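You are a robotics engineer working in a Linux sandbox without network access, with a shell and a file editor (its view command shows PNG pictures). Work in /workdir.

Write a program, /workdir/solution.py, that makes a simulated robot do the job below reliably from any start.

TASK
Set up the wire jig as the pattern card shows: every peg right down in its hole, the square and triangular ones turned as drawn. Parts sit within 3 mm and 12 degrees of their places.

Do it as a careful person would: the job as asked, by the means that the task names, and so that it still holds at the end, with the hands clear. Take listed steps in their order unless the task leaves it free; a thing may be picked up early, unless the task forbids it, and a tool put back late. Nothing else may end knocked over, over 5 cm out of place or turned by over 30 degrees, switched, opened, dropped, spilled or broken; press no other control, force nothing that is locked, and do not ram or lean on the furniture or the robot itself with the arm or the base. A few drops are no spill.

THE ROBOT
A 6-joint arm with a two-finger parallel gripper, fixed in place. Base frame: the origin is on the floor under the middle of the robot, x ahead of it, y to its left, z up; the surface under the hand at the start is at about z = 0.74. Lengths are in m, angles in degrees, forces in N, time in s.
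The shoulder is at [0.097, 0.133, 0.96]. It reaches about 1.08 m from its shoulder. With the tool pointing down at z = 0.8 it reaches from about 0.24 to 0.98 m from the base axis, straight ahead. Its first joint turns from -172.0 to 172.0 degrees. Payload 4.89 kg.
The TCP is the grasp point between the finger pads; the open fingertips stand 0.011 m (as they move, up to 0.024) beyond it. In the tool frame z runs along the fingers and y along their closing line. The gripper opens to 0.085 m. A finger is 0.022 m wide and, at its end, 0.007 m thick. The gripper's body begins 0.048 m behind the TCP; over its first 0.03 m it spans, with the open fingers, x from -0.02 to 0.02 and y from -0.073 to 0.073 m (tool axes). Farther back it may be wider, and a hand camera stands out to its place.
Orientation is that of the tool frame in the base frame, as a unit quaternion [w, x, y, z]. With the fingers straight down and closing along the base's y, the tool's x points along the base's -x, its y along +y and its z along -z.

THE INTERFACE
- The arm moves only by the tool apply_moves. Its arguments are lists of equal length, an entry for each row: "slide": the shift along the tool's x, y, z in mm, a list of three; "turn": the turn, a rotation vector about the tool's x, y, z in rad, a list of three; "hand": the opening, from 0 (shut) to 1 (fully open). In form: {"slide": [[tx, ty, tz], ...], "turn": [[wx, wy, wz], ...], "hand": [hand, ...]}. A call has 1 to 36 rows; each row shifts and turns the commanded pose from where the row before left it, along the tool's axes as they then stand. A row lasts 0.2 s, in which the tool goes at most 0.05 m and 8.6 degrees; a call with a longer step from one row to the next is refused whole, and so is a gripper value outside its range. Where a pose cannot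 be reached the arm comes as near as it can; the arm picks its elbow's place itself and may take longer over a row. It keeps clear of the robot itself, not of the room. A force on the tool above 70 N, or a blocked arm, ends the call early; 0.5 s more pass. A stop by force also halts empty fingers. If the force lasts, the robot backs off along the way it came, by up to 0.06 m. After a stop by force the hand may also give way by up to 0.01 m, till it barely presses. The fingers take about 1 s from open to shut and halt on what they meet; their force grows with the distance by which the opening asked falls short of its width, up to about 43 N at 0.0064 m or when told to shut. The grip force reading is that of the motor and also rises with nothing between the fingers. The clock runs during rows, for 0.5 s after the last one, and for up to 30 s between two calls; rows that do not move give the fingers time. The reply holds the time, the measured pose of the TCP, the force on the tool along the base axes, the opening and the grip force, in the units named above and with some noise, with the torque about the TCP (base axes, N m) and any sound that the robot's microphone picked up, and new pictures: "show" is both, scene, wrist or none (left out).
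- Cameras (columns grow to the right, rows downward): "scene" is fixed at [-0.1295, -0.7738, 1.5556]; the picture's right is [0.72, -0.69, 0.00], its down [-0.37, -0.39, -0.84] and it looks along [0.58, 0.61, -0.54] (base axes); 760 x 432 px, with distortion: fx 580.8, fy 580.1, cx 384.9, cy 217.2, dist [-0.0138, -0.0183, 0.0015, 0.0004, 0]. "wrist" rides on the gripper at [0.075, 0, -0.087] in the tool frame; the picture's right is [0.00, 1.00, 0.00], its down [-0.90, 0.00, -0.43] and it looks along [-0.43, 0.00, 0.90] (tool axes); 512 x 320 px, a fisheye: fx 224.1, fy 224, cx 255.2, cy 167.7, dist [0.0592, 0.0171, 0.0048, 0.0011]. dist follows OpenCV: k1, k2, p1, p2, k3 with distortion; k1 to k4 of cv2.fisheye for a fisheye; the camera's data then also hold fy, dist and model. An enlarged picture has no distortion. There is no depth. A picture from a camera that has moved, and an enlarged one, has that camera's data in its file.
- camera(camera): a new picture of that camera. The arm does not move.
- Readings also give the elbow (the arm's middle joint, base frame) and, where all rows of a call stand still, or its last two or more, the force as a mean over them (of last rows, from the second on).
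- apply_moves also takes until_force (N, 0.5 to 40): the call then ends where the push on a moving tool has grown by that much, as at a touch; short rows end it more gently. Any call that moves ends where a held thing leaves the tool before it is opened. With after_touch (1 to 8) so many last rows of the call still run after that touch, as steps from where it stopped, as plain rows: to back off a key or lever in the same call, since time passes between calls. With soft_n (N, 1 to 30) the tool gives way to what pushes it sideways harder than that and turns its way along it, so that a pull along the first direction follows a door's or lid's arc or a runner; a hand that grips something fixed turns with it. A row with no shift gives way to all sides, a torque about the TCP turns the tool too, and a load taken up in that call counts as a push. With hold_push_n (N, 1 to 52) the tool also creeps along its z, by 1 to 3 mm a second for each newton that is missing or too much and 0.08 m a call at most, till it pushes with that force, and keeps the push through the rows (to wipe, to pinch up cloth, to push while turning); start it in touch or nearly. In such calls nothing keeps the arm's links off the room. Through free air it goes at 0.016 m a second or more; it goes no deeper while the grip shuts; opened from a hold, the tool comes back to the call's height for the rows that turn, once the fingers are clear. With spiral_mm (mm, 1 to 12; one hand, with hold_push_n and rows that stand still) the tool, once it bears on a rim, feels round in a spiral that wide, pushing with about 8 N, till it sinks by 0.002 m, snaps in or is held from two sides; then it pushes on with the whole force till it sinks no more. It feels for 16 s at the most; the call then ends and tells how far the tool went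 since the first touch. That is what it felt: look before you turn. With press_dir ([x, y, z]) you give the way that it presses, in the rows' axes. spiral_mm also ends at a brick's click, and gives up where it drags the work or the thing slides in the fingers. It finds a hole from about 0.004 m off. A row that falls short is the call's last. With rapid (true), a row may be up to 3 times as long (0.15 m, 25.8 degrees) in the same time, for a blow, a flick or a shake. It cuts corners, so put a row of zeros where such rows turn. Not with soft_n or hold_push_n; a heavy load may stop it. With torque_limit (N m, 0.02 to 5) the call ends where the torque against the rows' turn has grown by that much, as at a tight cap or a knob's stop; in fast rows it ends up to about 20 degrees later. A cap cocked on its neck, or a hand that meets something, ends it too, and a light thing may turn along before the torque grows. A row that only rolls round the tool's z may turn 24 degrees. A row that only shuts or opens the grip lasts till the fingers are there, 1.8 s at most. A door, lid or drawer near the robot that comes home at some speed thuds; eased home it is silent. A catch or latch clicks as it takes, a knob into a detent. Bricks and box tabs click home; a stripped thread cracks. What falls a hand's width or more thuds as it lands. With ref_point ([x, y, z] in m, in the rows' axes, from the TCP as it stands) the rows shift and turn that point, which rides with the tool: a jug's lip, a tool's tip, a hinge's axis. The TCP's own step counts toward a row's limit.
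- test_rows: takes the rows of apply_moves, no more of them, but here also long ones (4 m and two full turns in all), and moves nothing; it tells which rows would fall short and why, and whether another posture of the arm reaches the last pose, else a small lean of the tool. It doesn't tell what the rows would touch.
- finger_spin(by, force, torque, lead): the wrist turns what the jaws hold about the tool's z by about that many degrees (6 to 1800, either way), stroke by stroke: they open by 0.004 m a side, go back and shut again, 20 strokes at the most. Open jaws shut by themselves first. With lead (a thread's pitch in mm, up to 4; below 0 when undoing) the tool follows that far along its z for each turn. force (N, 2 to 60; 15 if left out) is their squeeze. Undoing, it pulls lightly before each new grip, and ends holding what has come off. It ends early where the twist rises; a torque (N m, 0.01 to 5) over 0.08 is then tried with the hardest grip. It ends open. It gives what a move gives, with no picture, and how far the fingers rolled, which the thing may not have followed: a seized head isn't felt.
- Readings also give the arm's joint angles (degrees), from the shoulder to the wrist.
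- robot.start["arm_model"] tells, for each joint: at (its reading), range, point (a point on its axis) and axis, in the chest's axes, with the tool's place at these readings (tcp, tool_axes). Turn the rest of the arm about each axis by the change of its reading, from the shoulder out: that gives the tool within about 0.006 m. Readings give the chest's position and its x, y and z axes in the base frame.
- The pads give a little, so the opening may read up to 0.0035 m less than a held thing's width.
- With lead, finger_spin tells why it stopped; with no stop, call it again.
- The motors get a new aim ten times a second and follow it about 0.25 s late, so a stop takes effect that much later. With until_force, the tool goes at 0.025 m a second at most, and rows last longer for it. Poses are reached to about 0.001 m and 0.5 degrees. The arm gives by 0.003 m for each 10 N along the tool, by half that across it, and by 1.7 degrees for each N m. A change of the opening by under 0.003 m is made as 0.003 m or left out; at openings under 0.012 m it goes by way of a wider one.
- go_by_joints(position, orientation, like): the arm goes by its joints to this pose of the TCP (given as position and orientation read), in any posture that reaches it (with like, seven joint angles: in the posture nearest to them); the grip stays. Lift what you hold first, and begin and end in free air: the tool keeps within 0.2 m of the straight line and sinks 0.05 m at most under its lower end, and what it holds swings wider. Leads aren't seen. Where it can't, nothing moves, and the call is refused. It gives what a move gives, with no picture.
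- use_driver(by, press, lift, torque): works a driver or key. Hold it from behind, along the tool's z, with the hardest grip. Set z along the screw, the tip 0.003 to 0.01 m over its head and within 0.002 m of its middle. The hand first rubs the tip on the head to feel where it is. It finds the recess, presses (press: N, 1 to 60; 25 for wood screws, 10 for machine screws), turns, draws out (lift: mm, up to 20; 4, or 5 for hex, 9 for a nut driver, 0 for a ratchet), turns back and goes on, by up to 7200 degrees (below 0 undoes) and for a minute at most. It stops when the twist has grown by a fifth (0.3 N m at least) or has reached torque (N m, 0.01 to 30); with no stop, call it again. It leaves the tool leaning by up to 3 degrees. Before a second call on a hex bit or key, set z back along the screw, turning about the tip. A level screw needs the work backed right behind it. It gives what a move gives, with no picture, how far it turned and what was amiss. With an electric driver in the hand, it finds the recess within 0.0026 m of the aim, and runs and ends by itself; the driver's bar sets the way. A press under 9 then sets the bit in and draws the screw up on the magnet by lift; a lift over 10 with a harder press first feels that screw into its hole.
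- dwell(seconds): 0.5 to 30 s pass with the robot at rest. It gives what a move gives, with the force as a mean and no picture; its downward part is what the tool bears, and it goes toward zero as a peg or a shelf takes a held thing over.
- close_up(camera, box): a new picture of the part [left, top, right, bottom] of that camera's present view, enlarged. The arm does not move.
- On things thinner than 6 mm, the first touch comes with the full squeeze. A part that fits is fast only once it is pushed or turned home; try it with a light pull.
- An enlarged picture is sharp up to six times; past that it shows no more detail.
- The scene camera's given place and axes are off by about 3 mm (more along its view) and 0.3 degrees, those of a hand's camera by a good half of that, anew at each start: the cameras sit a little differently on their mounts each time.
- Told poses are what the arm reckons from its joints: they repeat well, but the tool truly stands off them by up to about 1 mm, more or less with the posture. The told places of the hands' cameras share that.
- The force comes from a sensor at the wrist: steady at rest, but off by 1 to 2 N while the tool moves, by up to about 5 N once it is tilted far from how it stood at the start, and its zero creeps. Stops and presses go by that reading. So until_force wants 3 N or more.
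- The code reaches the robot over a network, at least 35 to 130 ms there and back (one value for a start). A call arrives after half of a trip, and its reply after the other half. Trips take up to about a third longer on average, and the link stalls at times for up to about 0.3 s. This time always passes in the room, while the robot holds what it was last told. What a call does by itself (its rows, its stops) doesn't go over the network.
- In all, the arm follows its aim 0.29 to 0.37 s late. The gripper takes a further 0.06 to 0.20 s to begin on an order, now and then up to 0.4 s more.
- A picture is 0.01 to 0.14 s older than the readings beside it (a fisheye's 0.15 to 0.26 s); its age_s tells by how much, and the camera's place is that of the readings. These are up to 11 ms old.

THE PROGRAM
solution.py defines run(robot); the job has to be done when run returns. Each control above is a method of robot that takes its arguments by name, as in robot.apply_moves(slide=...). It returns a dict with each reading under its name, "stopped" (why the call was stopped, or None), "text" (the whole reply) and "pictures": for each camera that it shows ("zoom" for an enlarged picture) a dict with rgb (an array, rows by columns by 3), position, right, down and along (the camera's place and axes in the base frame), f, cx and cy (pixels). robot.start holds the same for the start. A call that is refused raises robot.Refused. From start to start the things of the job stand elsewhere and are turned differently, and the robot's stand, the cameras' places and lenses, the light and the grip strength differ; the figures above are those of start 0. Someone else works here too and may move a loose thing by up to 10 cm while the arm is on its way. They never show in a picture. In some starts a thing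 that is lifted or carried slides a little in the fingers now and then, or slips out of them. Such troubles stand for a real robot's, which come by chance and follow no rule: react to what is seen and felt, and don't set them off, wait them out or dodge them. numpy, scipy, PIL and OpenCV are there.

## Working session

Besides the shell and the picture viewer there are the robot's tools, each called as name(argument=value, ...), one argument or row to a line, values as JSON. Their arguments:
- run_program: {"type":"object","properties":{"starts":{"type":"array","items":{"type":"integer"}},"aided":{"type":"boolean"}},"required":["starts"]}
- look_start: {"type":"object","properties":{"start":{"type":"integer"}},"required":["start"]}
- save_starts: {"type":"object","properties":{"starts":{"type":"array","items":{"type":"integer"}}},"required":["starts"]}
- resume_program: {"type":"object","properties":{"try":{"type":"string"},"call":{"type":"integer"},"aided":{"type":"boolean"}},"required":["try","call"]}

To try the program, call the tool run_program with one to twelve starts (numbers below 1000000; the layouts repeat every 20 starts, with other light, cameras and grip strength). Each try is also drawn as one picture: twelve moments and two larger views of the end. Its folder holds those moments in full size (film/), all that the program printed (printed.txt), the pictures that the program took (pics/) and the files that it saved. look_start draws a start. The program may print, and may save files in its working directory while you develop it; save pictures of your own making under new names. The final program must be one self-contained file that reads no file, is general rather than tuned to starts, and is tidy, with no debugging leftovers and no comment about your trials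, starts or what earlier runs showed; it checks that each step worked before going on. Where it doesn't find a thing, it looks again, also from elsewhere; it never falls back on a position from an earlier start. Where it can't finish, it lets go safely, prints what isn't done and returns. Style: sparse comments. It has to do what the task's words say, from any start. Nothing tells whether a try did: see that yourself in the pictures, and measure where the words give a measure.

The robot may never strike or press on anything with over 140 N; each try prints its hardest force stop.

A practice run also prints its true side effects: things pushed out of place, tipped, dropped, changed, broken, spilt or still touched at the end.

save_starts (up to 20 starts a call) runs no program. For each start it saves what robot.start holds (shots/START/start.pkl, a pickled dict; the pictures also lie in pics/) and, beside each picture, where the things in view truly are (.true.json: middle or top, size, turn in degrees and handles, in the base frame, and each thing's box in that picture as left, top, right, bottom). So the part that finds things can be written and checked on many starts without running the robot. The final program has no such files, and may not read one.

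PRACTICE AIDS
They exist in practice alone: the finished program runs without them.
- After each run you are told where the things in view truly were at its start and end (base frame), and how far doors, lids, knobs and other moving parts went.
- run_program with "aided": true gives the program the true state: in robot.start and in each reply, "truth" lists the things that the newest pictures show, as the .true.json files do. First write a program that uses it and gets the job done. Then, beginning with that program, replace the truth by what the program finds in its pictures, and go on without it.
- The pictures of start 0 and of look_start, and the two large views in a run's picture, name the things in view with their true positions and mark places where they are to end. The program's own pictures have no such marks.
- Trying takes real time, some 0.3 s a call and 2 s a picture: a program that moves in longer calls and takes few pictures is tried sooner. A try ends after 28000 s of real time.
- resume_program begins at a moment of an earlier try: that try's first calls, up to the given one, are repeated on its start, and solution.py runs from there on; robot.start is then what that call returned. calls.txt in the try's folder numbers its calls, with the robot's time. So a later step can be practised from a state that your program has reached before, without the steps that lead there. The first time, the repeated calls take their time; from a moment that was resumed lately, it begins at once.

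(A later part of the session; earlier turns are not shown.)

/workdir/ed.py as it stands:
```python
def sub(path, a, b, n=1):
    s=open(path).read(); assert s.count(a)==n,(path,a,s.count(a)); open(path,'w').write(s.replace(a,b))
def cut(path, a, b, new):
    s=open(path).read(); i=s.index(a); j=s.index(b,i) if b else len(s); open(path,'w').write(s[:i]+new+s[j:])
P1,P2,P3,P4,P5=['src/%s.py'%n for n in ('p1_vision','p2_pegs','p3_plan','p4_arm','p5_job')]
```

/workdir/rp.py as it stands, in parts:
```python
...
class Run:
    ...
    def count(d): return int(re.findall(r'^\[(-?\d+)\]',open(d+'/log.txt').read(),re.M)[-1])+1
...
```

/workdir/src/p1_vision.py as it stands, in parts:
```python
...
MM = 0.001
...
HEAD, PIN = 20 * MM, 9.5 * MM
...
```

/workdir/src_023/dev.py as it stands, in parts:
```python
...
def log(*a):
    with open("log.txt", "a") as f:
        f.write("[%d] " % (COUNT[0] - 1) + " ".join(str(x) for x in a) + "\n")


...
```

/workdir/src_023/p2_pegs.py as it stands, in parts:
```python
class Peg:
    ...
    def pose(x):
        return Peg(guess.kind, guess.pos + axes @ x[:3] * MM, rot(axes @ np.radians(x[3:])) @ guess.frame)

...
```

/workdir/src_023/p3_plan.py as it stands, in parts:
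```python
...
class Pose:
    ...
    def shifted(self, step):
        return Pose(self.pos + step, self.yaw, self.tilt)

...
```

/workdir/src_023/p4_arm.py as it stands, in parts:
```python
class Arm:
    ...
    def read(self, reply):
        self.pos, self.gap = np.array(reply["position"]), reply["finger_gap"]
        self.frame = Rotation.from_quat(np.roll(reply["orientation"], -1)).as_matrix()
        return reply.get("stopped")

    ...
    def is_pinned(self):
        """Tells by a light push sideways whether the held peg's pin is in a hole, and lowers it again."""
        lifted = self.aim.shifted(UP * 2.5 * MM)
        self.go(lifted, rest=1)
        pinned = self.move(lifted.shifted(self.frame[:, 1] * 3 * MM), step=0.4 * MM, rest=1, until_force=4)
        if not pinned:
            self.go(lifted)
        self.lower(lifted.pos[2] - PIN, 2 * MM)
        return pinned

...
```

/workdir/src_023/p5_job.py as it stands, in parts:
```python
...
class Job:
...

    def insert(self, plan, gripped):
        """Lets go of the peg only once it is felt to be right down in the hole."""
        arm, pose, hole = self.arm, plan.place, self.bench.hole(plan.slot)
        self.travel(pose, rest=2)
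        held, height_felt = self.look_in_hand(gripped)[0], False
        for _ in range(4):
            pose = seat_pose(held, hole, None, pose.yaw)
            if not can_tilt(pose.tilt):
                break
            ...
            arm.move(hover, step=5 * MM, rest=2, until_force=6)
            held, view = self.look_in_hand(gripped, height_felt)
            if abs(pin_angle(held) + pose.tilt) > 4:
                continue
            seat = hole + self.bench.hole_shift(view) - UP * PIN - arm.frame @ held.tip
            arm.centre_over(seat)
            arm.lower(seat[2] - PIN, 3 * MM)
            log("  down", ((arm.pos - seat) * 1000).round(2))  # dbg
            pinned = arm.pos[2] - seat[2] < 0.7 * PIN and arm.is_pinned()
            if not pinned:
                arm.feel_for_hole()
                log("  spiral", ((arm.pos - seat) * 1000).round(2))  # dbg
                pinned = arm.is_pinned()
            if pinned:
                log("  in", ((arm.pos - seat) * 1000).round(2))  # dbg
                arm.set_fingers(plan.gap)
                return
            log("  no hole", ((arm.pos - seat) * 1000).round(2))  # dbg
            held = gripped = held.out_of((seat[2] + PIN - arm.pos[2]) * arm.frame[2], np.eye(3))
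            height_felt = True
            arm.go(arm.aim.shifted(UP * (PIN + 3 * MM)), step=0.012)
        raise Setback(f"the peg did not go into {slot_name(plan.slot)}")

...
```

```bash
cd /workdir && python3 - <<'EOF'
from ed import *
sub(P4, "lifted.shifted(self.frame[:, 1] * 3 * MM), step=0.4 * MM", "lifted.shifted(self.frame[:, 1] * 4.5 * MM), step=0.4 * MM")
sub(P5, '''    def insert(self, plan, gripped):''', '''    def is_down(self, seat, trust_height):
        """Tells whether the held peg is in its hole: by the height of the hand, or else by feel."""
        return (trust_height and abs(self.arm.pos[2] - seat[2]) < 2.5 * MM) or self.arm.is_pinned()

    def insert(self, plan, gripped):''')
sub(P5, '''            pinned = arm.pos[2] - seat[2] < 0.7 * PIN and arm.is_pinned()
            if not pinned:
''', '''            trust_height = not (height_felt or pose.tilt)
            on_rim = arm.pos[2] - seat[2] > 0.7 * PIN and not height_felt
            down = not on_rim and self.is_down(seat, trust_height)
            if not down:
''')
sub(P5, '''                pinned = arm.is_pinned()
            if pinned:
''', '''                down = self.is_down(seat, trust_height)
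            if down:
''')
EOF
python3 build.py && sed -n '/    def is_down/,/raise Setback(f"the peg did not/p' src/p5_job.py | grep -v dbg
cat > chk.py <<'EOF'
import sys,glob,re,collections
for d in sorted(glob.glob('runs/%s_*'%sys.argv[1])):
    s=open(d+'/log.txt').read()
    print(d[5:],'descents',s.count('  down ['),'spirals',s.count('  spiral ['),'nudges',s.count("'until_force': 4"),'missed',len([l for l in s.splitlines() if "'until_force': 4" in l and 'stopped' not in l]),'no hole',s.count('no hole'),re.findall(r'follow (.*)',s)[-1:],re.findall(r'SETBACK (.*)',s))
EOF
```

```text
1340 lines
    def is_down(self, seat, trust_height):
        """Tells whether the held peg is in its hole: by the height of the hand, or else by feel."""
        return (trust_height and abs(self.arm.pos[2] - seat[2]) < 2.5 * MM) or self.arm.is_pinned()

    def insert(self, plan, gripped):
        """Lets go of the peg only once it is felt to be right down in the hole."""
        arm, pose, hole = self.arm, plan.place, self.bench.hole(plan.slot)
        self.travel(pose, rest=2)
        held, height_felt = self.look_in_hand(gripped)[0], False
        for _ in range(4):
            pose = seat_pose(held, hole, None, pose.yaw)
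            if not can_tilt(pose.tilt):
                break
            hover = pose.shifted(UP * (PIN + 6 * MM))
            if abs(pose.tilt - arm.aim.tilt) > 5:
                self.travel(hover)
            arm.move(hover, step=5 * MM, rest=2, until_force=6)
            held, view = self.look_in_hand(gripped, height_felt)
            if abs(pin_angle(held) + pose.tilt) > 4:
                continue
            seat = hole + self.bench.hole_shift(view) - UP * PIN - arm.frame @ held.tip
            arm.centre_over(seat)
            arm.lower(seat[2] - PIN, 3 * MM)
            trust_height = not (height_felt or pose.tilt)
            on_rim = arm.pos[2] - seat[2] > 0.7 * PIN and not height_felt
            down = not on_rim and self.is_down(seat, trust_height)
            if not down:
                arm.feel_for_hole()
                down = self.is_down(seat, trust_height)
            if down:
                arm.set_fingers(plan.gap)
                return
            held = gripped = held.out_of((seat[2] + PIN - arm.pos[2]) * arm.frame[2], np.eye(3))
            height_felt = True
            arm.go(arm.aim.shifted(UP * (PIN + 3 * MM)), step=0.012)
        raise Setback(f"the peg did not go into {slot_name(plan.slot)}")
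```

run_program(
  starts=[1010,1011,1012,1013,1014,1015],
)

```text
start 1010: the program ran to its end; ended at 681 s after 515 calls; force stops 0; side effects: none; picture: runs/025_start1010/film.png
truly, at the start (base frame, m): large round peg middle [0.625, -0.26, 0.769], turned -90.0 degrees; medium round peg middle [0.625, 0.13, 0.769], turned -90.0 degrees; medium round peg middle [0.737, -0.199, 0.767], turned -3.0 degrees; medium round peg middle [0.57, 0.23, 0.769], turned -90.0 degrees; square peg middle [0.57, 0.13, 0.769], turned -45.0 degrees; square peg middle [0.621, -0.355, 0.767], turned 124.0 degrees; triangular peg middle [0.622, 0.179, 0.769], turned -60.0 degrees; small round peg middle [0.57, -0.21, 0.769], turned -90.0 degrees; small round peg middle [0.68, 0.13, 0.769], turned -90.0 degrees; small round peg middle [0.57, -0.26, 0.769], turned -90.0 degrees; small round peg middle [0.57, 0.18, 0.769], turned -90.0 degrees; small round peg middle [0.68, -0.26, 0.769], turned -90.0 degrees; small round peg middle [0.625, 0.23, 0.769], turned -90.0 degrees
truly, at the end (base frame, m): large round peg middle [0.625, -0.032, 0.773], turned -90.0 degrees; medium round peg middle [0.679, -0.032, 0.773], turned -57.0 degrees; medium round peg middle [0.607, -0.086, 0.773], turned -3.0 degrees; medium round peg middle [0.607, 0.022, 0.773], turned -76.0 degrees; square peg middle [0.661, 0.004, 0.773], turned -89.0 degrees; square peg middle [0.661, -0.068, 0.773], turned 90.0 degrees; triangular peg middle [0.573, -0.035, 0.773], turned 30.0 degrees; small round peg middle [0.571, -0.068, 0.773], turned -60.0 degrees; small round peg middle [0.679, 0.04, 0.773], turned -30.0 degrees; small round peg middle [0.643, -0.104, 0.773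], turned -90.0 degrees; small round peg middle [0.643, 0.04, 0.773], turned -90.0 degrees; small round peg middle [0.679, -0.104, 0.773], turned -64.0 degrees; small round peg middle [0.698, 0.11, 0.758], turned 95.0 degrees; steel peg plate middle [0.625, -0.032, 0.76], turned -90.0 degrees; grey project board middle [0.625, -0.032, 0.752], turned -90.0 degrees; pattern card middle [0.899, -0.028, 0.873], turned -90.0 degrees
Setback: the peg has left the fingers
Setback: the peg has left the fingers
Not done: no peg in C1

start 1011: the program ran to its end; ended at 446 s after 336 calls; force stops 0; side effects: none; picture: runs/025_start1011/film.png
truly, at the start (base frame, m): large round peg middle [0.625, -0.26, 0.769], turned -90.0 degrees; medium round peg middle [0.625, 0.13, 0.769], turned -90.0 degrees; medium round peg middle [0.775, -0.232, 0.767], turned -149.0 degrees; medium round peg middle [0.57, 0.23, 0.769], turned -90.0 degrees; square peg middle [0.57, 0.13, 0.769], turned -45.0 degrees; square peg middle [0.662, -0.387, 0.767], turned -176.0 degrees; triangular peg middle [0.622, 0.179, 0.769], turned -60.0 degrees; small round peg middle [0.604, -0.174, 0.767], turned -90.0 degrees; small round peg middle [0.68, 0.13, 0.769], turned -90.0 degrees; small round peg middle [0.57, -0.26, 0.769], turned -90.0 degrees; small round peg middle [0.57, 0.18, 0.769], turned -90.0 degrees; small round peg middle [0.68, -0.26, 0.769], turned -90.0 degrees; small round peg middle [0.625, 0.23, 0.769], turned -90.0 degrees; steel peg plate middle [0.625, -0.04, 0.76], turned -90.0 degrees; grey project board middle [0.625, -0.04, 0.752], turned -90.0 degrees
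truly, at the end (base frame, m): large round peg middle [0.625, -0.04, 0.773], turned -90.0 degrees; medium round peg middle [0.607, -0.094, 0.773], turned -59.0 degrees; medium round peg middle [0.679, -0.04, 0.773], turned -148.0 degrees; medium round peg middle [0.607, 0.014, 0.773], turned -90.0 degrees; square peg middle [0.661, -0.004, 0.773], turned -90.0 degrees; square peg middle [0.661, -0.076, 0.773], turned -90.0 degrees; triangular peg middle [0.568, -0.04, 0.773], turned -90.0 degrees; small round peg middle [0.643, -0.112, 0.773], turned 0.0 degrees; small round peg middle [0.571, -0.004, 0.773], turned -120.0 degrees; small round peg middle [0.679, -0.112, 0.773], turned -90.0 degrees; small round peg middle [0.679, 0.032, 0.773], turned -90.0 degrees; small round peg middle [0.571, -0.076, 0.773], turned -60.0 degrees; small round peg middle [0.643, 0.032, 0.773], turned -90.0 degrees; steel peg plate middle [0.625, -0.04, 0.76], turned -90.0 degrees; grey project board middle [0.625, -0.04, 0.752], turned -90.0 degrees; pattern card middle [0.897, -0.04, 0.873], turned -90.0 degrees
All 13 pegs are in their holes.

start 1012: the program ran to its end; ended at 416 s after 341 calls; force stops 0; side effects: none; picture: runs/025_start1012/film.png
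truly, at the start (base frame, m): large round peg middle [0.675, -0.36, 0.769], turned -90.0 degrees; medium round peg middle [0.675, 0.03, 0.769], turned -90.0 degrees; medium round peg middle [0.754, -0.278, 0.767], turned 135.0 degrees; medium round peg middle [0.62, 0.13, 0.769], turned -90.0 degrees; square peg middle [0.62, 0.03, 0.769], turned -45.0 degrees; square peg middle [0.71, -0.474, 0.767], turned -20.0 degrees; triangular peg middle [0.672, 0.078, 0.769], turned -60.0 degrees; small round peg middle [0.624, -0.266, 0.767], turned 32.0 degrees; small round peg middle [0.73, 0.03, 0.769], turned -90.0 degrees; small round peg middle [0.62, -0.36, 0.769], turned -90.0 degrees; small round peg middle [0.62, 0.08, 0.769], turned -90.0 degrees; small round peg middle [0.73, -0.36, 0.769], turned -90.0 degrees; small round peg middle [0.675, 0.13, 0.769], turned -90.0 degrees
truly, at the end (base frame, m): large round peg middle [0.675, -0.14, 0.773], turned -90.0 degrees; medium round peg middle [0.729, -0.14, 0.773], turned -59.0 degrees; medium round peg middle [0.657, -0.194, 0.773], turned 76.0 degrees; medium round peg middle [0.657, -0.086, 0.773], turned -90.0 degrees; square peg middle [0.711, -0.104, 0.773], turned -90.0 degrees; square peg middle [0.711, -0.176, 0.773], turned 0.0 degrees; triangular peg middle [0.617, -0.14, 0.773], turned -90.0 degrees; small round peg middle [0.693, -0.212, 0.773], turned 106.0 degrees; small round peg middle [0.621, -0.104, 0.773], turned -120.0 degrees; small round peg middle [0.729, -0.212, 0.773], turned -90.0 degrees; small round peg middle [0.729, -0.068, 0.773], turned -90.0 degrees; small round peg middle [0.621, -0.176, 0.773], turned -32.0 degrees; small round peg middle [0.693, -0.068, 0.773], turned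 -62.0 degrees; steel peg plate middle [0.675, -0.14, 0.76], turned -90.0 degrees; grey project board middle [0.675, -0.14, 0.752], turned -90.0 degrees; pattern card middle [0.947, -0.14, 0.873], turned -90.0 degrees
All 13 pegs are in their holes.

start 1013: the program ran to its end; ended at 513 s after 368 calls; force stops 0; side effects: none; picture: runs/025_start1013/film.png
truly, at the start (base frame, m): large round peg middle [0.625, -0.26, 0.769], turned -90.0 degrees; medium round peg middle [0.625, 0.13, 0.769], turned -90.0 degrees; medium round peg middle [0.726, -0.177, 0.767], turned -139.0 degrees; medium round peg middle [0.57, 0.23, 0.769], turned -90.0 degrees; square peg middle [0.574, 0.074, 0.76], turned 174.0 degrees; square peg middle [0.631, -0.345, 0.767], turned 116.0 degrees; triangular peg middle [0.622, 0.178, 0.769], turned -60.0 degrees; small round peg middle [0.57, -0.21, 0.769], turned -90.0 degrees; small round peg middle [0.68, 0.13, 0.769], turned -90.0 degrees; small round peg middle [0.57, -0.26, 0.769], turned -90.0 degrees; small round peg middle [0.57, 0.18, 0.769], turned -90.0 degrees; small round peg middle [0.68, -0.26, 0.769], turned -90.0 degrees; small round peg middle [0.625, 0.23, 0.769], turned -90.0 degrees; steel peg plate middle [0.625, -0.04, 0.76], turned -90.0 degrees; grey project board middle [0.625, -0.04, 0.752], turned -90.0 degrees
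truly, at the end (base frame, m): large round peg middle [0.625, -0.04, 0.773], turned -90.0 degrees; medium round peg middle [0.679, -0.04, 0.773], turned -90.0 degrees; medium round peg middle [0.607, -0.094, 0.773], turned -139.0 degrees; medium round peg middle [0.607, 0.014, 0.773], turned -79.0 degrees; square peg middle [0.661, -0.004, 0.773], turned -90.0 degrees; square peg middle [0.661, -0.076, 0.773], turned 92.0 degrees; triangular peg middle [0.568, -0.04, 0.773], turned -90.0 degrees; small round peg middle [0.571, -0.076, 0.773], turned -60.0 degrees; small round peg middle [0.571, -0.004, 0.773], turned -120.0 degrees; small round peg middle [0.643, -0.112, 0.773], turned -90.0 degrees; small round peg middle [0.679, 0.032, 0.773], turned -90.0 degrees; small round peg middle [0.679, -0.112, 0.773], turned -90.0 degrees; small round peg middle [0.643, 0.032, 0.773], turned -90.0 degrees; steel peg plate middle [0.625, -0.04, 0.76], turned -90.0 degrees; grey project board middle [0.625, -0.04, 0.752], turned -90.0 degrees; pattern card middle [0.899, -0.035, 0.873], turned -90.0 degrees
All 13 pegs are in their holes.

start 1014: the program ran to its end; ended at 560 s after 404 calls; force stops 0; side effects: none; picture: runs/025_start1014/film.png
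truly, at the start (base frame, m): large round peg middle [0.675, -0.21, 0.769], turned -90.0 degrees; medium round peg middle [0.675, 0.18, 0.769], turned -90.0 degrees; medium round peg middle [0.825, -0.176, 0.767], turned 15.0 degrees; medium round peg middle [0.62, 0.28, 0.769], turned -90.0 degrees; square peg middle [0.62, 0.18, 0.769], turned -45.0 degrees; square peg middle [0.685, -0.33, 0.767], turned -118.0 degrees; triangular peg middle [0.672, 0.228, 0.769], turned -60.0 degrees; small round peg middle [0.651, -0.127, 0.767], turned 52.0 degrees; small round peg middle [0.73, 0.18, 0.769], turned -90.0 degrees; small round peg middle [0.62, -0.21, 0.769], turned -90.0 degrees; small round peg middle [0.62, 0.23, 0.769], turned -90.0 degrees; small round peg middle [0.73, -0.21, 0.769], turned -90.0 degrees; small round peg middle [0.675, 0.28, 0.769], turned -90.0 degrees
truly, at the end (base frame, m): large round peg middle [0.675, 0.01, 0.773], turned -90.0 degrees; medium round peg middle [0.657, -0.044, 0.773], turned -59.0 degrees; medium round peg middle [0.73, 0.01, 0.773], turned -35.0 degrees; medium round peg middle [0.657, 0.064, 0.773], turned -90.0 degrees; square peg middle [0.712, 0.046, 0.773], turned -91.0 degrees; square peg middle [0.711, -0.026, 0.773], turned -90.0 degrees; triangular peg middle [0.618, 0.01, 0.773], turned -89.0 degrees; small round peg middle [0.693, -0.062, 0.773], turned 173.0 degrees; small round peg middle [0.729, 0.082, 0.773], turned -90.0 degrees; small round peg middle [0.729, -0.062, 0.773], turned -90.0 degrees; small round peg middle [0.621, 0.046, 0.773], turned -120.0 degrees; small round peg middle [0.621, -0.026, 0.773], turned -60.0 degrees; small round peg middle [0.693, 0.082, 0.773], turned -90.0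 degrees; steel peg plate middle [0.675, 0.01, 0.76], turned -90.0 degrees; grey project board middle [0.675, 0.01, 0.752], turned -90.0 degrees; pattern card middle [0.947, 0.01, 0.873], turned -90.0 degrees
Setback: the peg has left the fingers
Setback: the peg has left the fingers
All 13 pegs are in their holes.

start 1015: the program ran to its end; ended at 499 s after 376 calls; force stops 0; side effects: none; picture: runs/025_start1015/film.png
truly, at the start (base frame, m): large round peg middle [0.725, -0.31, 0.769], turned -90.0 degrees; medium round peg middle [0.725, 0.08, 0.769], turned -90.0 degrees; medium round peg middle [0.849, -0.231, 0.767], turned 158.0 degrees; medium round peg middle [0.67, 0.18, 0.769], turned -90.0 degrees; square peg middle [0.673, 0.03, 0.76], turned 11.0 degrees; square peg middle [0.725, -0.36, 0.769], turned -45.0 degrees; triangular peg middle [0.722, 0.128, 0.769], turned -60.0 degrees; small round peg middle [0.67, -0.26, 0.769], turned -90.0 degrees; small round peg middle [0.78, 0.08, 0.769], turned -90.0 degrees; small round peg middle [0.67, -0.31, 0.769], turned -90.0 degrees; small round peg middle [0.67, 0.13, 0.769], turned -90.0 degrees; small round peg middle [0.78, -0.31, 0.769], turned -90.0 degrees; small round peg middle [0.725, 0.18, 0.769], turned -90.0 degrees
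truly, at the end (base frame, m): large round peg middle [0.725, -0.09, 0.773], turned -120.0 degrees; medium round peg middle [0.707, -0.144, 0.773], turned -57.0 degrees; medium round peg middle [0.779, -0.09, 0.773], turned -178.0 degrees; medium round peg middle [0.707, -0.036, 0.773], turned -90.0 degrees; square peg middle [0.761, -0.126, 0.773], turned 180.0 degrees; square peg middle [0.761, -0.054, 0.773], turned -89.0 degrees; triangular peg middle [0.668, -0.09, 0.773], turned -90.0 degrees; small round peg middle [0.671, -0.126, 0.773], turned -60.0 degrees; small round peg middle [0.671, -0.054, 0.773], turned -120.0 degrees; small round peg middle [0.743, -0.162, 0.773], turned -90.0 degrees; small round peg middle [0.779, -0.018, 0.773], turned -90.0 degrees; small round peg middle [0.779, -0.162, 0.773], turned -90.0 degrees; small round peg middle [0.743, -0.018, 0.773], turned -90.0 degrees; steel peg plate middle [0.725, -0.09, 0.76], turned -90.0 degrees; grey project board middle [0.725, -0.09, 0.752], turned -90.0 degrees; pattern card middle [1.0, -0.112, 0.873], turned -90.0 degrees
All 13 pegs are in their holes.
```

```bash
cd /workdir && python3 chk.py 025; grep -v "apply\|holes \|pin contrast\|cal \|leaning" runs/025_start1010/log.txt | awk '/SETBACK/{f=1} f' | grep -v "seated? \|in hand\|  in \[" | cut -c1-150 | head -70
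```

```text
025_start1010 descents 12 spirals 9 nudges 0 missed 0 no hole 0 ['[ 0.09 -0.18  0.  ] 0.03'] ['the peg has left the fingers', 'the peg has left the fingers']
025_start1011 descents 13 spirals 6 nudges 0 missed 0 no hole 0 ['[ 0.15 -0.3   0.  ] -0.01'] []
025_start1012 descents 13 spirals 1 nudges 0 missed 0 no hole 0 ['[-0.31 -0.04  0.  ] -0.03'] []
025_start1013 descents 13 spirals 4 nudges 1 missed 0 no hole 0 ['[-0.34 -0.15  0.  ] -0.04'] []
025_start1014 descents 13 spirals 5 nudges 1 missed 0 no hole 0 ['[-0.15 -0.1   0.  ] 0.02'] ['the peg has left the fingers', 'the peg has left the fingers']
025_start1015 descents 13 spirals 3 nudges 1 missed 0 no hole 0 ['[-0.15 -0.1   0.  ] 0.0'] []
[48] SETBACK the peg has left the fingers
[49] follow [-0.29 -0.47  0.  ] 0.03
[54] survey 6 [('sm', 653, 104), ('sm', 568, -258), ('sm', 568, 181), ('sm', 568, -209), ('sm', 679, -259), ('sm', 679, 132)]
[57] peg small round [653.1 103.8 757.7] lean 89.9 pin 178 face 7.8 agree 0.83
[57]   plan grip yaw 73 tilt 0 place yaw 0 tilt 0 None gap 33.8
[57]   grip gap 6.8 of 29.8 [-14.2  -4.   21.7]
[57] SETBACK the peg has left the fingers
[58] follow [-0.3   7.32  0.  ] 0.13
[63] survey 6 [('sm', 570, -250), ('sm', 568, 188), ('sm', 569, -201), ('sm', 680, -250), ('sm', 678, 139), ('sm', 686, 116)]
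[65] peg small round [ 569.9 -250.6  773.6] lean 0.1 pin -67 face 1.3 agree 0.99
[65]   plan grip yaw 0 tilt 0 place yaw 0 tilt 0 I5 gap 24.0
[65]   grip gap 12.1 of 12.0 [ 0.7 -0.  19.1]
[67]   down [-0.05  0.4   9.84]
[67]   spiral [ 0.35 -1.    0.34]
[70] peg small round [568.7 189.6 773.4] lean 0.1 pin 7 face -0.8 agree 0.99
[70]   plan grip yaw 0 tilt 0 place yaw 0 tilt 0 A5 gap 24.0
[70]   grip gap 12.1 of 12.0 [ 0.4 -0.  17.9]
[72]   down [0.24 0.67 8.82]
[72]   spiral [ 0.54 -1.13 -0.58]
[75] peg small round [ 569.7 -200.7  773.9] lean 0.2 pin -45 face -1.0 agree 0.99
[75]   plan grip yaw 0 tilt 0 place yaw 30 tilt 0 G1 gap 24.0
[75]   grip gap 12.1 of 12.0 [ 0.4 -0.  19. ]
[77]   down [ 4.500e-01 -1.000e-02  1.017e+01]
[77]   spiral [ 0.35 -1.51  0.37]
[80] peg small round [ 679.9 -250.2  773.9] lean 0.2 pin -41 face -0.5 agree 1.00
[80]   plan grip yaw 0 tilt 0 place yaw 0 tilt 0 I7 gap 24.0
[80]   grip gap 12.1 of 12.0 [ 0.1  0.  19.7]
[82]   down [0.38 0.28 9.86]
[82]   spiral [-0.32 -1.12  0.36]
[85] peg small round [678.3 139.8 774.5] lean 0.2 pin 12 face 1.3 agree 0.95
[85]   plan grip yaw -60 tilt 0 place yaw 0 tilt 0 A7 gap 24.0
[85]   grip gap 12.1 of 12.0 [-3.4  0.  18. ]
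[87]   down [ 0.08  0.69 10.78]
[87]   spiral [-1.22 -1.51  1.28]
[91] peg small round [692.2 111.6 757.2] lean 90.0 pin 5 face 6.5 agree 0.93
[91]   no plan
[94] peg small round [692.  111.6 757.7] lean 90.0 pin 5 face 3.1 agree 0.97
[94]   no plan
[95] follow [ 0.28 -0.05  0.  ] -0.02
[100] survey 1 [('sm', 687, 116)]
[103] peg small round [692.  111.4 757.6] lean 90.0 pin 5 face 6.3 agree 0.94
[103]   no plan
[106] peg small round [692.  111.4 757.9] lean 90.0 pin 5 face 3.3 agree 0.96
[106]   no plan
[107] follow [ 0.1  -0.08  0.  ] -0.02
[112] survey 1 [('sm', 686, 116)]
[115] peg small round [691.8 111.3 758.3] lean 90.0 pin 5 face 10.4 agree 0.94
[115]   no plan
[118] peg small round [691.9 111.4 758.1] lean 90.0 pin 5 face 2.1 agree 0.96
[118]   no plan
[119] follow [0.25 0.12 0.  ] 0.04
[124] survey 1 [('sm', 687, 117)]
[127] peg small round [692.3 111.6 757.1] lean 90.0 pin 5 face 46.5 agree 0.93
[127]   no plan
[130] peg small round [692.  111.5 758. ] lean 90.0 pin 5 face 5.8 agree 0.94
[130]   no plan
[131] follow [-0.02 -0.05  0.  ] -0.01
[136] survey 1 [('sm', 687, 116)]
[139] peg small round [691.9 111.4 758.1] lean 90.0 pin 5 face 3.8 agree 0.93
[139]   no plan
[142] peg small round [691.7 111.4 758.8] lean 90.0 pin 5 face -1.8 agree 0.95
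[142]   no plan
[143] follow [0.14 0.25 0.  ] -0.01
[148] survey 1 [('sm', 686, 116)]
[151] peg small round [692.2 111.5 757.4] lean 90.0 pin 5 face 1.2 agree 0.95
[151]   no plan
[154] peg small round [692.2 111.5 757.1] lean 90.0 pin 5 face -19.1 agree 0.98
[154]   no plan
[155] follow [ 0.09 -0.18  0.  ] 0.03
```

```bash
cd /workdir && wc -l src/*.py && cat src/p3_plan.py
```

```text
   21 src/dev.py
  216 src/p1_vision.py
  227 src/p2_pegs.py
  348 src/p3_plan.py
  124 src/p4_arm.py
  404 src/p5_job.py
 1340 total


class Sighting:
    """A peg seen from one side only: it may stand or lie anywhere within its bound."""

    def __init__(self, kind, pos):
        self.kind, self.pos = kind, pos

    def points(self):
        return self.pos + Kind.ring(np.arange(12) * np.pi / 6) * (self.kind.bound + 2 * MM) + UP * 17 * MM


class Pose:
    """A tool pose; a positive tilt lowers the camera's side."""

    def __init__(self, pos, yaw=0.0, tilt=0.0):
        self.pos, self.yaw, self.tilt = np.asarray(pos, float), yaw, tilt
        self.frame = rot_z(yaw) @ rot_y(-tilt) @ DOWN

    def shifted(self, step):
        return Pose(self.pos + step, self.yaw, self.tilt)

    def at_height(self, z):
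        return self.shifted(UP * (z - self.pos[2]))

    def upright(self):
        return Pose(self.pos, self.yaw)

    def is_like(self, other):
        turn = np.hypot(self.yaw - other.yaw, self.tilt - other.tilt)
        return np.linalg.norm(self.pos - other.pos) < 0.015 and turn < 20


class Block:
    """An obstacle: all that is under the plan outline of some points, up to the highest of them."""

    def __init__(self, points):
        self.outline, self.top = convex(points[:, :2]), points[:, 2].max()
        self.normals, self.offsets = sides(self.outline)

    def plan_distance(self, points):
        return (points[..., :2] @ self.normals.T - self.offsets).max(-1)

    def distance(self, points):
        return np.maximum(self.plan_distance(points), points[..., 2] - self.top)


@lru_cache(None)
def hand_points(gap_mm):
    def box(x, y, z, step):
        axes = [np.linspace(low, high, int((high - low) / step) + 2) for low, high in (x, y, z)]
        return np.stack(np.meshgrid(*axes), -1).reshape(-1, 3)

    half = gap_mm / 2
    side = np.vstack([box((-11, 11), (half, half + 7.5), (-13, FINGERTIP / MM), 4),
                      box((-7, 7), (half, half + 14), (-15, 18), 5),
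                      box((-14, 14), (half, half + 33), (-35, -15), 7),
                      box((-20, 20), (0, 70), (-80, -35), 9),
                      box((-38, 38), (0, 38), (-240, -85), 25),
                      box((68, 100), (0, 13), (-114, -84), 10),
                      box((-56, -30), (0, 15), (-122, -82), 10)])
    return np.vstack([side, side * (1, -1, 1)]) * MM


class Bench:
    """The plate, the board with its holders, and the card's plane."""

    def __init__(self, centre, yaw):
        self.board_z = centre[2] - PLATE_T
        self.table_z = self.board_z - BOARD_T
        self.board, self.blocks, self.card = None, [], None
        self.place_plate(centre, yaw)

    def place_plate(self, centre, yaw):
        self.centre, self.yaw, self.frame = centre, yaw, rot_z(yaw)
        self.blocks[:1] = [self.slab(*[(-half, half) for half in PLATE_HALF], centre[2])]

    def point(self, x, y, z):
        return self.centre + self.frame @ (x, y, z - self.centre[2])

    def slab(self, xs, ys, top):
        return Block(np.array([self.point(x, y, top) for x in xs for y in ys]))

    def hole(self, slots):
        return self.centre + grid_points(slots, PITCH) @ self.frame.T

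    def floor(self, point):
        return max([self.table_z] + [b.top for b in self.blocks if b.plan_distance(point) < 0])

    def card_distance(self, points):
        return (points - self.card[0]) @ self.card[1]

    def hole_shift(self, view):
        """How far the holes in a view lie from where they are expected."""
        dots, holes = dark_dots(view, self.centre, np.eye(3), HOLE_D, 0.3), self.hole(SLOTS)
        gaps, nearest = cKDTree(holes).query(view.cast(dots, self.centre))
        if len(dots) >= 3 and gaps.min() > 5 * MM:
            raise Setback("the plate's holes are not where they were")
        dots, holes = dots[gaps < 5 * MM], holes[nearest[gaps < 5 * MM]]

        def misfit(shift):
            errors = (view.project(holes + shift * MM) - dots) / view.scale(holes)[:, None]
            return np.r_[errors.ravel() / MM, shift / 12]

        shift = least_squares(misfit, np.zeros(3), loss="soft_l1", f_scale=0.15).x
        log("  holes", len(dots), shift.round(2))  # dbg
        return shift * MM

    def settled(self, peg, view):
        """Puts a peg that lies flat at the height of what it lies on."""
        drop = peg.head[:, 2].min() - self.floor(peg.pos)
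        if abs(peg.lean - 90) < 3 and abs(drop) < 3 * MM:
            return Peg(peg.kind, view.cast(view.project(peg.pos), peg.pos - UP * drop), peg.frame)
        return peg

    def chart(self, views):
        """Finds the board's edges by its darkness and the holders by their wood."""
        xs, ys = np.arange(-240, 241) * MM, np.arange(-480, 481) * MM
        flat = np.stack(np.meshgrid(xs, ys, 0.0, indexing="ij"), -1)[:, :, 0] @ self.frame.T

        def from_above(view, image, z):
            pixels = view.project(flat + self.point(0, 0, z))
            values = cv2.remap(image.astype(np.float32), pixels.astype(np.float32), None, cv2.INTER_LINEAR)
            return np.where(view.shows(pixels), values, np.nan)

        def edges(light, places):
            steps = (light[:, 6:] - light[:, :-6]) * np.sign(places[3:-3])[:, None]
            rise = np.array([np.percentile(s[s == s], 30) if (s == s).any() else 0 for s in np.moveaxis(steps, 1, 0)])
            return [places[3 + np.argmax(rise * (side * places[3:-3] > 0.11))] + side * 3 * MM for side in (-1, 1)]

        light = np.array([from_above(v, np.log(10 + v.hsv[..., 2]), self.board_z) for v in views])
        span_x = edges(light[:, :, np.abs(ys) < 0.3], xs)
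        span_y = edges(light[:, (xs > span_x[0]) & (xs < span_x[1])].swapaxes(1, 2), ys)
        self.board = self.slab(span_x, span_y, self.board_z)
        self.blocks[1:] = [self.board]
        top = self.board_z + HOLDER_T
        wood = np.fmin.reduce([from_above(v, (np.abs(v.hsv[..., 0] - 35) < 22) & (v.hsv[..., 1] > 0.22), top)
                               for v in views]) > 0.5
        wood &= self.board.plan_distance(flat + self.centre) < -12 * MM
        for outline in outlines(cv2.morphologyEx(wood.astype(np.uint8), cv2.MORPH_OPEN, np.ones((9, 9))), 3000):
            corners = cv2.boxPoints(cv2.minAreaRect(outline.astype(np.float32))) * MM + (ys[0], xs[0])
            self.blocks.append(Block(np.array([self.point(x, y, top) for y, x in corners])))

    def resting_places(self, pegs):
        """Spots on the board, the roomiest first."""
        spots = np.array([self.point(x, y, self.board_z)
                          for x in np.arange(-0.2, 0.2, 0.01) for y in np.arange(-0.45, 0.45, 0.02)])
        others = [b for b in self.blocks if b is not self.board] + [Block(p.points()) for p in pegs]
        room = np.min([b.plan_distance(spots) for b in others]
                      + [-self.board.plan_distance(spots), self.card_distance(spots) - 0.1], 0)
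        order = np.argsort(0.05 * np.linalg.norm(spots - self.centre, axis=1) - np.minimum(room, 0.038))
        return spots[order[room[order] > 0.025]]


Grip = namedtuple("Grip", "pose width held floor height seatable skewed merit")
Plan = namedtuple("Plan", "grip place slot turn gap")

# How much wider than the peg the fingers open, and how far the hand stays from other things.
Margin = namedtuple("Margin", "opening room")
ROOMY = [Margin(12 * MM, 4 * MM), Margin(12 * MM, 2.5 * MM), Margin(7.5 * MM, 2.5 * MM)]
TIGHT = [Margin(7.5 * MM, 1.3 * MM), Margin(4 * MM, 1.3 * MM)]
ONWARD = Margin(9 * MM, 3 * MM)


def closing_lines(peg, skewed):
    """Bearings along which level jaws can take a peg."""
    if skewed:
        return bearing(peg.axis) + np.array([turn for turn in range(0, 360, 15) if turn % 90])
    if peg.lean > 10:
        return bearing(peg.axis) + np.array([90, 270] + [0, 180] * int(peg.lean > 80))
    if peg.kind.sides:
        return bearing(peg.frame[:, 0]) + np.arange(0, 360, peg.kind.grip_period)
    return np.arange(0, 360, 15)


def squeezed(peg, skewed=False):
    """A peg, given in the tool frame, as the closing pads leave it; and its width between them."""
    if abs(peg.axis[1]) < 0.5 and not skewed:
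        axis = unit(peg.axis * (1, 0, 1))
        frame = rot(np.cross(peg.axis, axis)) @ peg.frame
        if peg.kind.sides:
            off = wrap(bearing(ACROSS @ frame), peg.kind.grip_period)
            frame = frame @ rot_z(off if abs(off) < 20 else 0)
        peg = Peg(peg.kind, peg.pos, frame)
    extent = peg.points() @ ACROSS
    return Peg(peg.kind, peg.pos - ACROSS * (extent.max() + extent.min()) / 2, peg.frame), np.ptp(extent)


def rolled(held, gap):
    """The ways a peg may be held at that gap: a triangle taken by two edges can roll onto a face."""
    if held.kind.sides != 3 or squeezed(held)[1] < gap + MM:
        return [held]
    return [squeezed(Peg(held.kind, held.pos, held.frame @ rot_z(turn)))[0] for turn in (-30, 30)]


def grips(peg, floor, skewed=False, count=24):
    """Ways to hold a peg, the best first. A peg that is not upright is best taken half way to its axis."""
    found = []
    offsets = np.stack(np.meshgrid(np.arange(-15, 15.1, 1.0), 0.0, np.arange(12, 32, 0.5)), -1).reshape(-1, 3) * MM
    corners = np.array([(side * PAD_HALF, 0, FINGERTIP) for side in (-1, 1)])
    for yaw in wrap(closing_lines(peg, skewed) - 90):
        pin = -peg.axis @ rot_z(yaw)
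        lean = np.degrees(np.arctan2(pin[0], -pin[2]))
        tilts = [0.0]
        if peg.lean > 10 and abs(pin[1]) < 0.5 and not skewed:
            tilts += [t * min(1, abs(lean) / 90) for t in TILTS if t * lean > 0 or abs(lean) > 170]
        for tilt in tilts if abs(yaw) <= MAX_YAW else []:
            frame = Pose(peg.pos, yaw, tilt).frame
            centred, width = squeezed(peg.within(peg.pos, frame), skewed)
            contact = (centred.support(ACROSS) + centred.support(-ACROSS)) / 2
            line = offsets[:, None] + contact + np.linspace(-9, 9, 19)[:, None] * MM * centred.axis
            inside = np.minimum(PAD_HALF - np.abs(line[..., 0]), FINGERTIP - line[..., 2]) / MM
            cover = np.clip(inside, 0, 1).sum(1)
            tips = corners - offsets[:, None]
            height = peg.pos[2] + (tips @ frame[2]).min(1) - floor
            depth = (tips @ -centred.axis).max(1)
            seatable = depth < HEAD / 2 - 0.8 * MM
            merit = (np.minimum(cover, 14) + np.minimum(inside.max(1), 5) - 0.15 * np.abs(offsets[:, 0]) / MM
                     + 0.02 * np.minimum(height / MM, 10) - 0.004 * abs(yaw))
            cells = {}
            for i in np.argsort(-merit):
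                if cover[i] > 5 and height[i] > MM:
                    cells.setdefault((round(offsets[i, 0] / 0.004), round(offsets[i, 2] / 0.003), seatable[i]), i)
            for i in list(cells.values())[:count]:
                held = centred.out_of(offsets[i], np.eye(3))
                pose = Pose(peg.pos - frame @ held.pos, yaw, tilt)
                found.append(Grip(pose, width, held, floor, height[i], seatable[i], skewed, merit[i]))
    return sorted(found, key=lambda grip: -grip.merit)


def corner_grips(peg, floor, normal):
    """Ways to fish a peg out of the groove at the card's foot with a corner of each fingertip, the deepest first."""
    found, yaw = [], bearing(-normal)
    for tilt, back in product((40, 34, 28), np.arange(10) * MM):
        frame = Pose(peg.pos, yaw, tilt).frame
        centred, width = squeezed(peg.within(peg.pos, frame), skewed=True)
        held = centred.out_of((PAD_HALF, 0, FINGERTIP) - back * normal @ frame, np.eye(3))
        pose = Pose(peg.pos - frame @ held.pos, yaw, tilt)
        found.append(Grip(pose, width, held, floor, 0.5 * MM, seatable=False, skewed=True, merit=0))
    return found


def pin_angle(held):
    return np.degrees(np.arctan2(held.axis[0], -held.axis[2]))


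def can_tilt(tilt):
    return TILTS[0] - 5 < tilt < TILTS[1] + 5


def seat_pose(held, hole, turn, yaw):
    """The tool pose nearest to that yaw that has the held peg right down in the hole."""
    tilt = -pin_angle(held)
    tilt = tilt if abs(tilt) > 2.5 else 0.0
    if held.kind.sides and turn is not None:
        yaw += wrap(turn - bearing(Pose(hole, yaw, tilt).frame @ held.frame[:, 0]), held.kind.period)
    return Pose(hole - UP * PIN - Pose(hole, yaw, tilt).frame @ held.tip, yaw, tilt)


class Planner:
    """Chooses how to take a peg and where to put it, with room for the hand at both ends."""

    def __init__(self, bench, others, reaches):
        self.bench, self.others, self.reaches = bench, others, reaches
        self.blocks = bench.blocks + [Block(peg.points()) for peg in others]

    def room(self, pose, gap, floor, held=None):
        """How far the hand stays from things; its wrist must not lean out over the ends of the board."""
        points = hand_points(round(gap / MM))
        points = pose.pos + (points if held is None else np.vstack([points, held.head])) @ pose.frame.T
        wrist = pose.pos - 0.242 * pose.frame[:, 2]
        outward = np.abs((np.array([wrist, pose.pos]) - self.bench.centre) @ self.bench.frame[:, 1])
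        room = min(self.bench.card_distance(points).min() - 2 * MM, self.bench.card_distance(wrist) - 0.13,
                   max(outward[1], 0.42) - outward[0] + 0.01)
        points = points[points[:, 2] < max(b.top for b in self.blocks) + 6 * MM]
        for block in self.blocks:
            if len(points) and block.top > floor + 2 * MM and block.plan_distance(pose.pos) < 0.13:
                room = min(room, block.distance(points).min())
        return room

    def free_grips(self, candidates, margin):
        return (g for g in candidates if self.room(g.pose, g.width + margin.opening, g.floor) > margin.room)

    @staticmethod
    def seats(grip):
        return grip.seatable and not grip.skewed and abs(grip.held.axis[1]) < 0.3 and can_tilt(-pin_angle(grip.held))

    def seatings(self, grip, goals, margin):
        gap = grip.width + margin.opening
        for slot, turn in goals:
            poses = {}
            for yaw in np.arange(-MAX_YAW, MAX_YAW + 1, 15.0):
                pose = seat_pose(grip.held, self.bench.hole(slot), turn, yaw)
                if abs(pose.yaw) <= MAX_YAW:
                    poses[round(pose.yaw)] = pose
            best_yaw = 0 if abs(pose.tilt) < 15 else 90
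            for pose in sorted(poses.values(),
                               key=lambda p: abs(abs(p.yaw) - best_yaw) + 0.1 * abs(p.yaw - grip.pose.yaw)):
                if self.room(pose, gap, self.bench.centre[2], grip.held) > margin.room:
                    yield Plan(grip, pose, slot, turn, gap)

    def layings(self, grip, margin):
        """Ways to lay the held peg where the hand can take it aslant.

        The pads slip off a lying triangle unless they reach under its base, so it is laid on top of a round peg."""
        end_on, triangle = abs(grip.held.axis[1]) > 0.5, grip.held.kind.sides == 3
        tilts = [0.0] if end_on or grip.skewed else [wrap(lean - pin_angle(grip.held)) for lean in (90, -90)]
        yaws = [0, 45, -45, 90] if end_on else sorted((90, -90), key=lambda yaw: abs(yaw - grip.pose.yaw))
        spots, halfway = self.bench.resting_places(self.others)[:60:4], grip.skewed or triangle
        if triangle and end_on and not grip.skewed:
            stands = [p for p in self.others if isinstance(p, Peg) and p.lean < 3 and not p.kind.sides]
            spots, halfway = [p.pos + UP * HEAD / 2 for p in sorted(stands, key=lambda p: -p.kind.bound)], False
        for spot, yaw, tilt in product(spots, yaws, filter(can_tilt, tilts)):
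            frame = Pose(spot, yaw, tilt).frame
            lowest = (np.vstack([grip.held.points(), hand_points(round(grip.width / MM))]) @ frame[2]).min()
            pose = Pose(spot - frame @ (grip.held.pos - grip.held.axis * 1.5 * MM) * (1, 1, 0) - UP * lowest, yaw, tilt)
            laid = grip.held.out_of(pose.pos, pose.frame)
            laid = laid.out_of(UP * (spot[2] - laid.head[:, 2].min()), np.eye(3))
            if self.room(pose, grip.width + margin.opening, spot[2], grip.held) > margin.room and (
                    halfway or any(self.free_grips(filter(self.seats, grips(laid, self.bench.floor(spot))), ONWARD))):
                yield Plan(grip, pose, None, None, grip.width + margin.opening)

    def options(self, peg, goals):
        """Plans by preference: to its hole, to a spare hole, to a resting place; at last, out of a corner anyhow."""
        floor, upright = self.bench.floor(peg.pos), peg.lean <= 10
        spares = [] if upright else [(slot, None) for slot in ALL_SLOTS]
        candidates = grips(peg, floor)
        if not any(self.free_grips(candidates, TIGHT[-1])):
            rim = max(floor, self.bench.board_z)
            candidates = grips(peg, rim, count=None) + grips(peg, floor, skewed=True)
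            if self.bench.card_distance(peg.pos) < 0.03:
                candidates += corner_grips(peg, rim, self.bench.card[1])
        for margins in (ROOMY, TIGHT):
            for margin in margins:
                seatable = list(islice(self.free_grips(filter(self.seats, candidates), margin), 10))
                for slots, grip in product((goals, spares), seatable):
                    yield from islice(self.seatings(grip, slots, margin), 3)
            for margin in [] if upright else margins:
                for grip in islice(self.free_grips(candidates, margin), 10):
                    yield from islice(self.layings(grip, margin), 3)

    def plan(self, peg, goals, failed=()):
        """The best plan within reach, if possible with a grip unlike those that failed."""
        for plan in self.options(peg, goals):
            untried = not any(map(plan.grip.pose.is_like, failed))
            if untried and self.reaches(plan.grip.pose) and self.reaches(plan.place):
                return plan
        return self.plan(peg, goals) if failed else None
```

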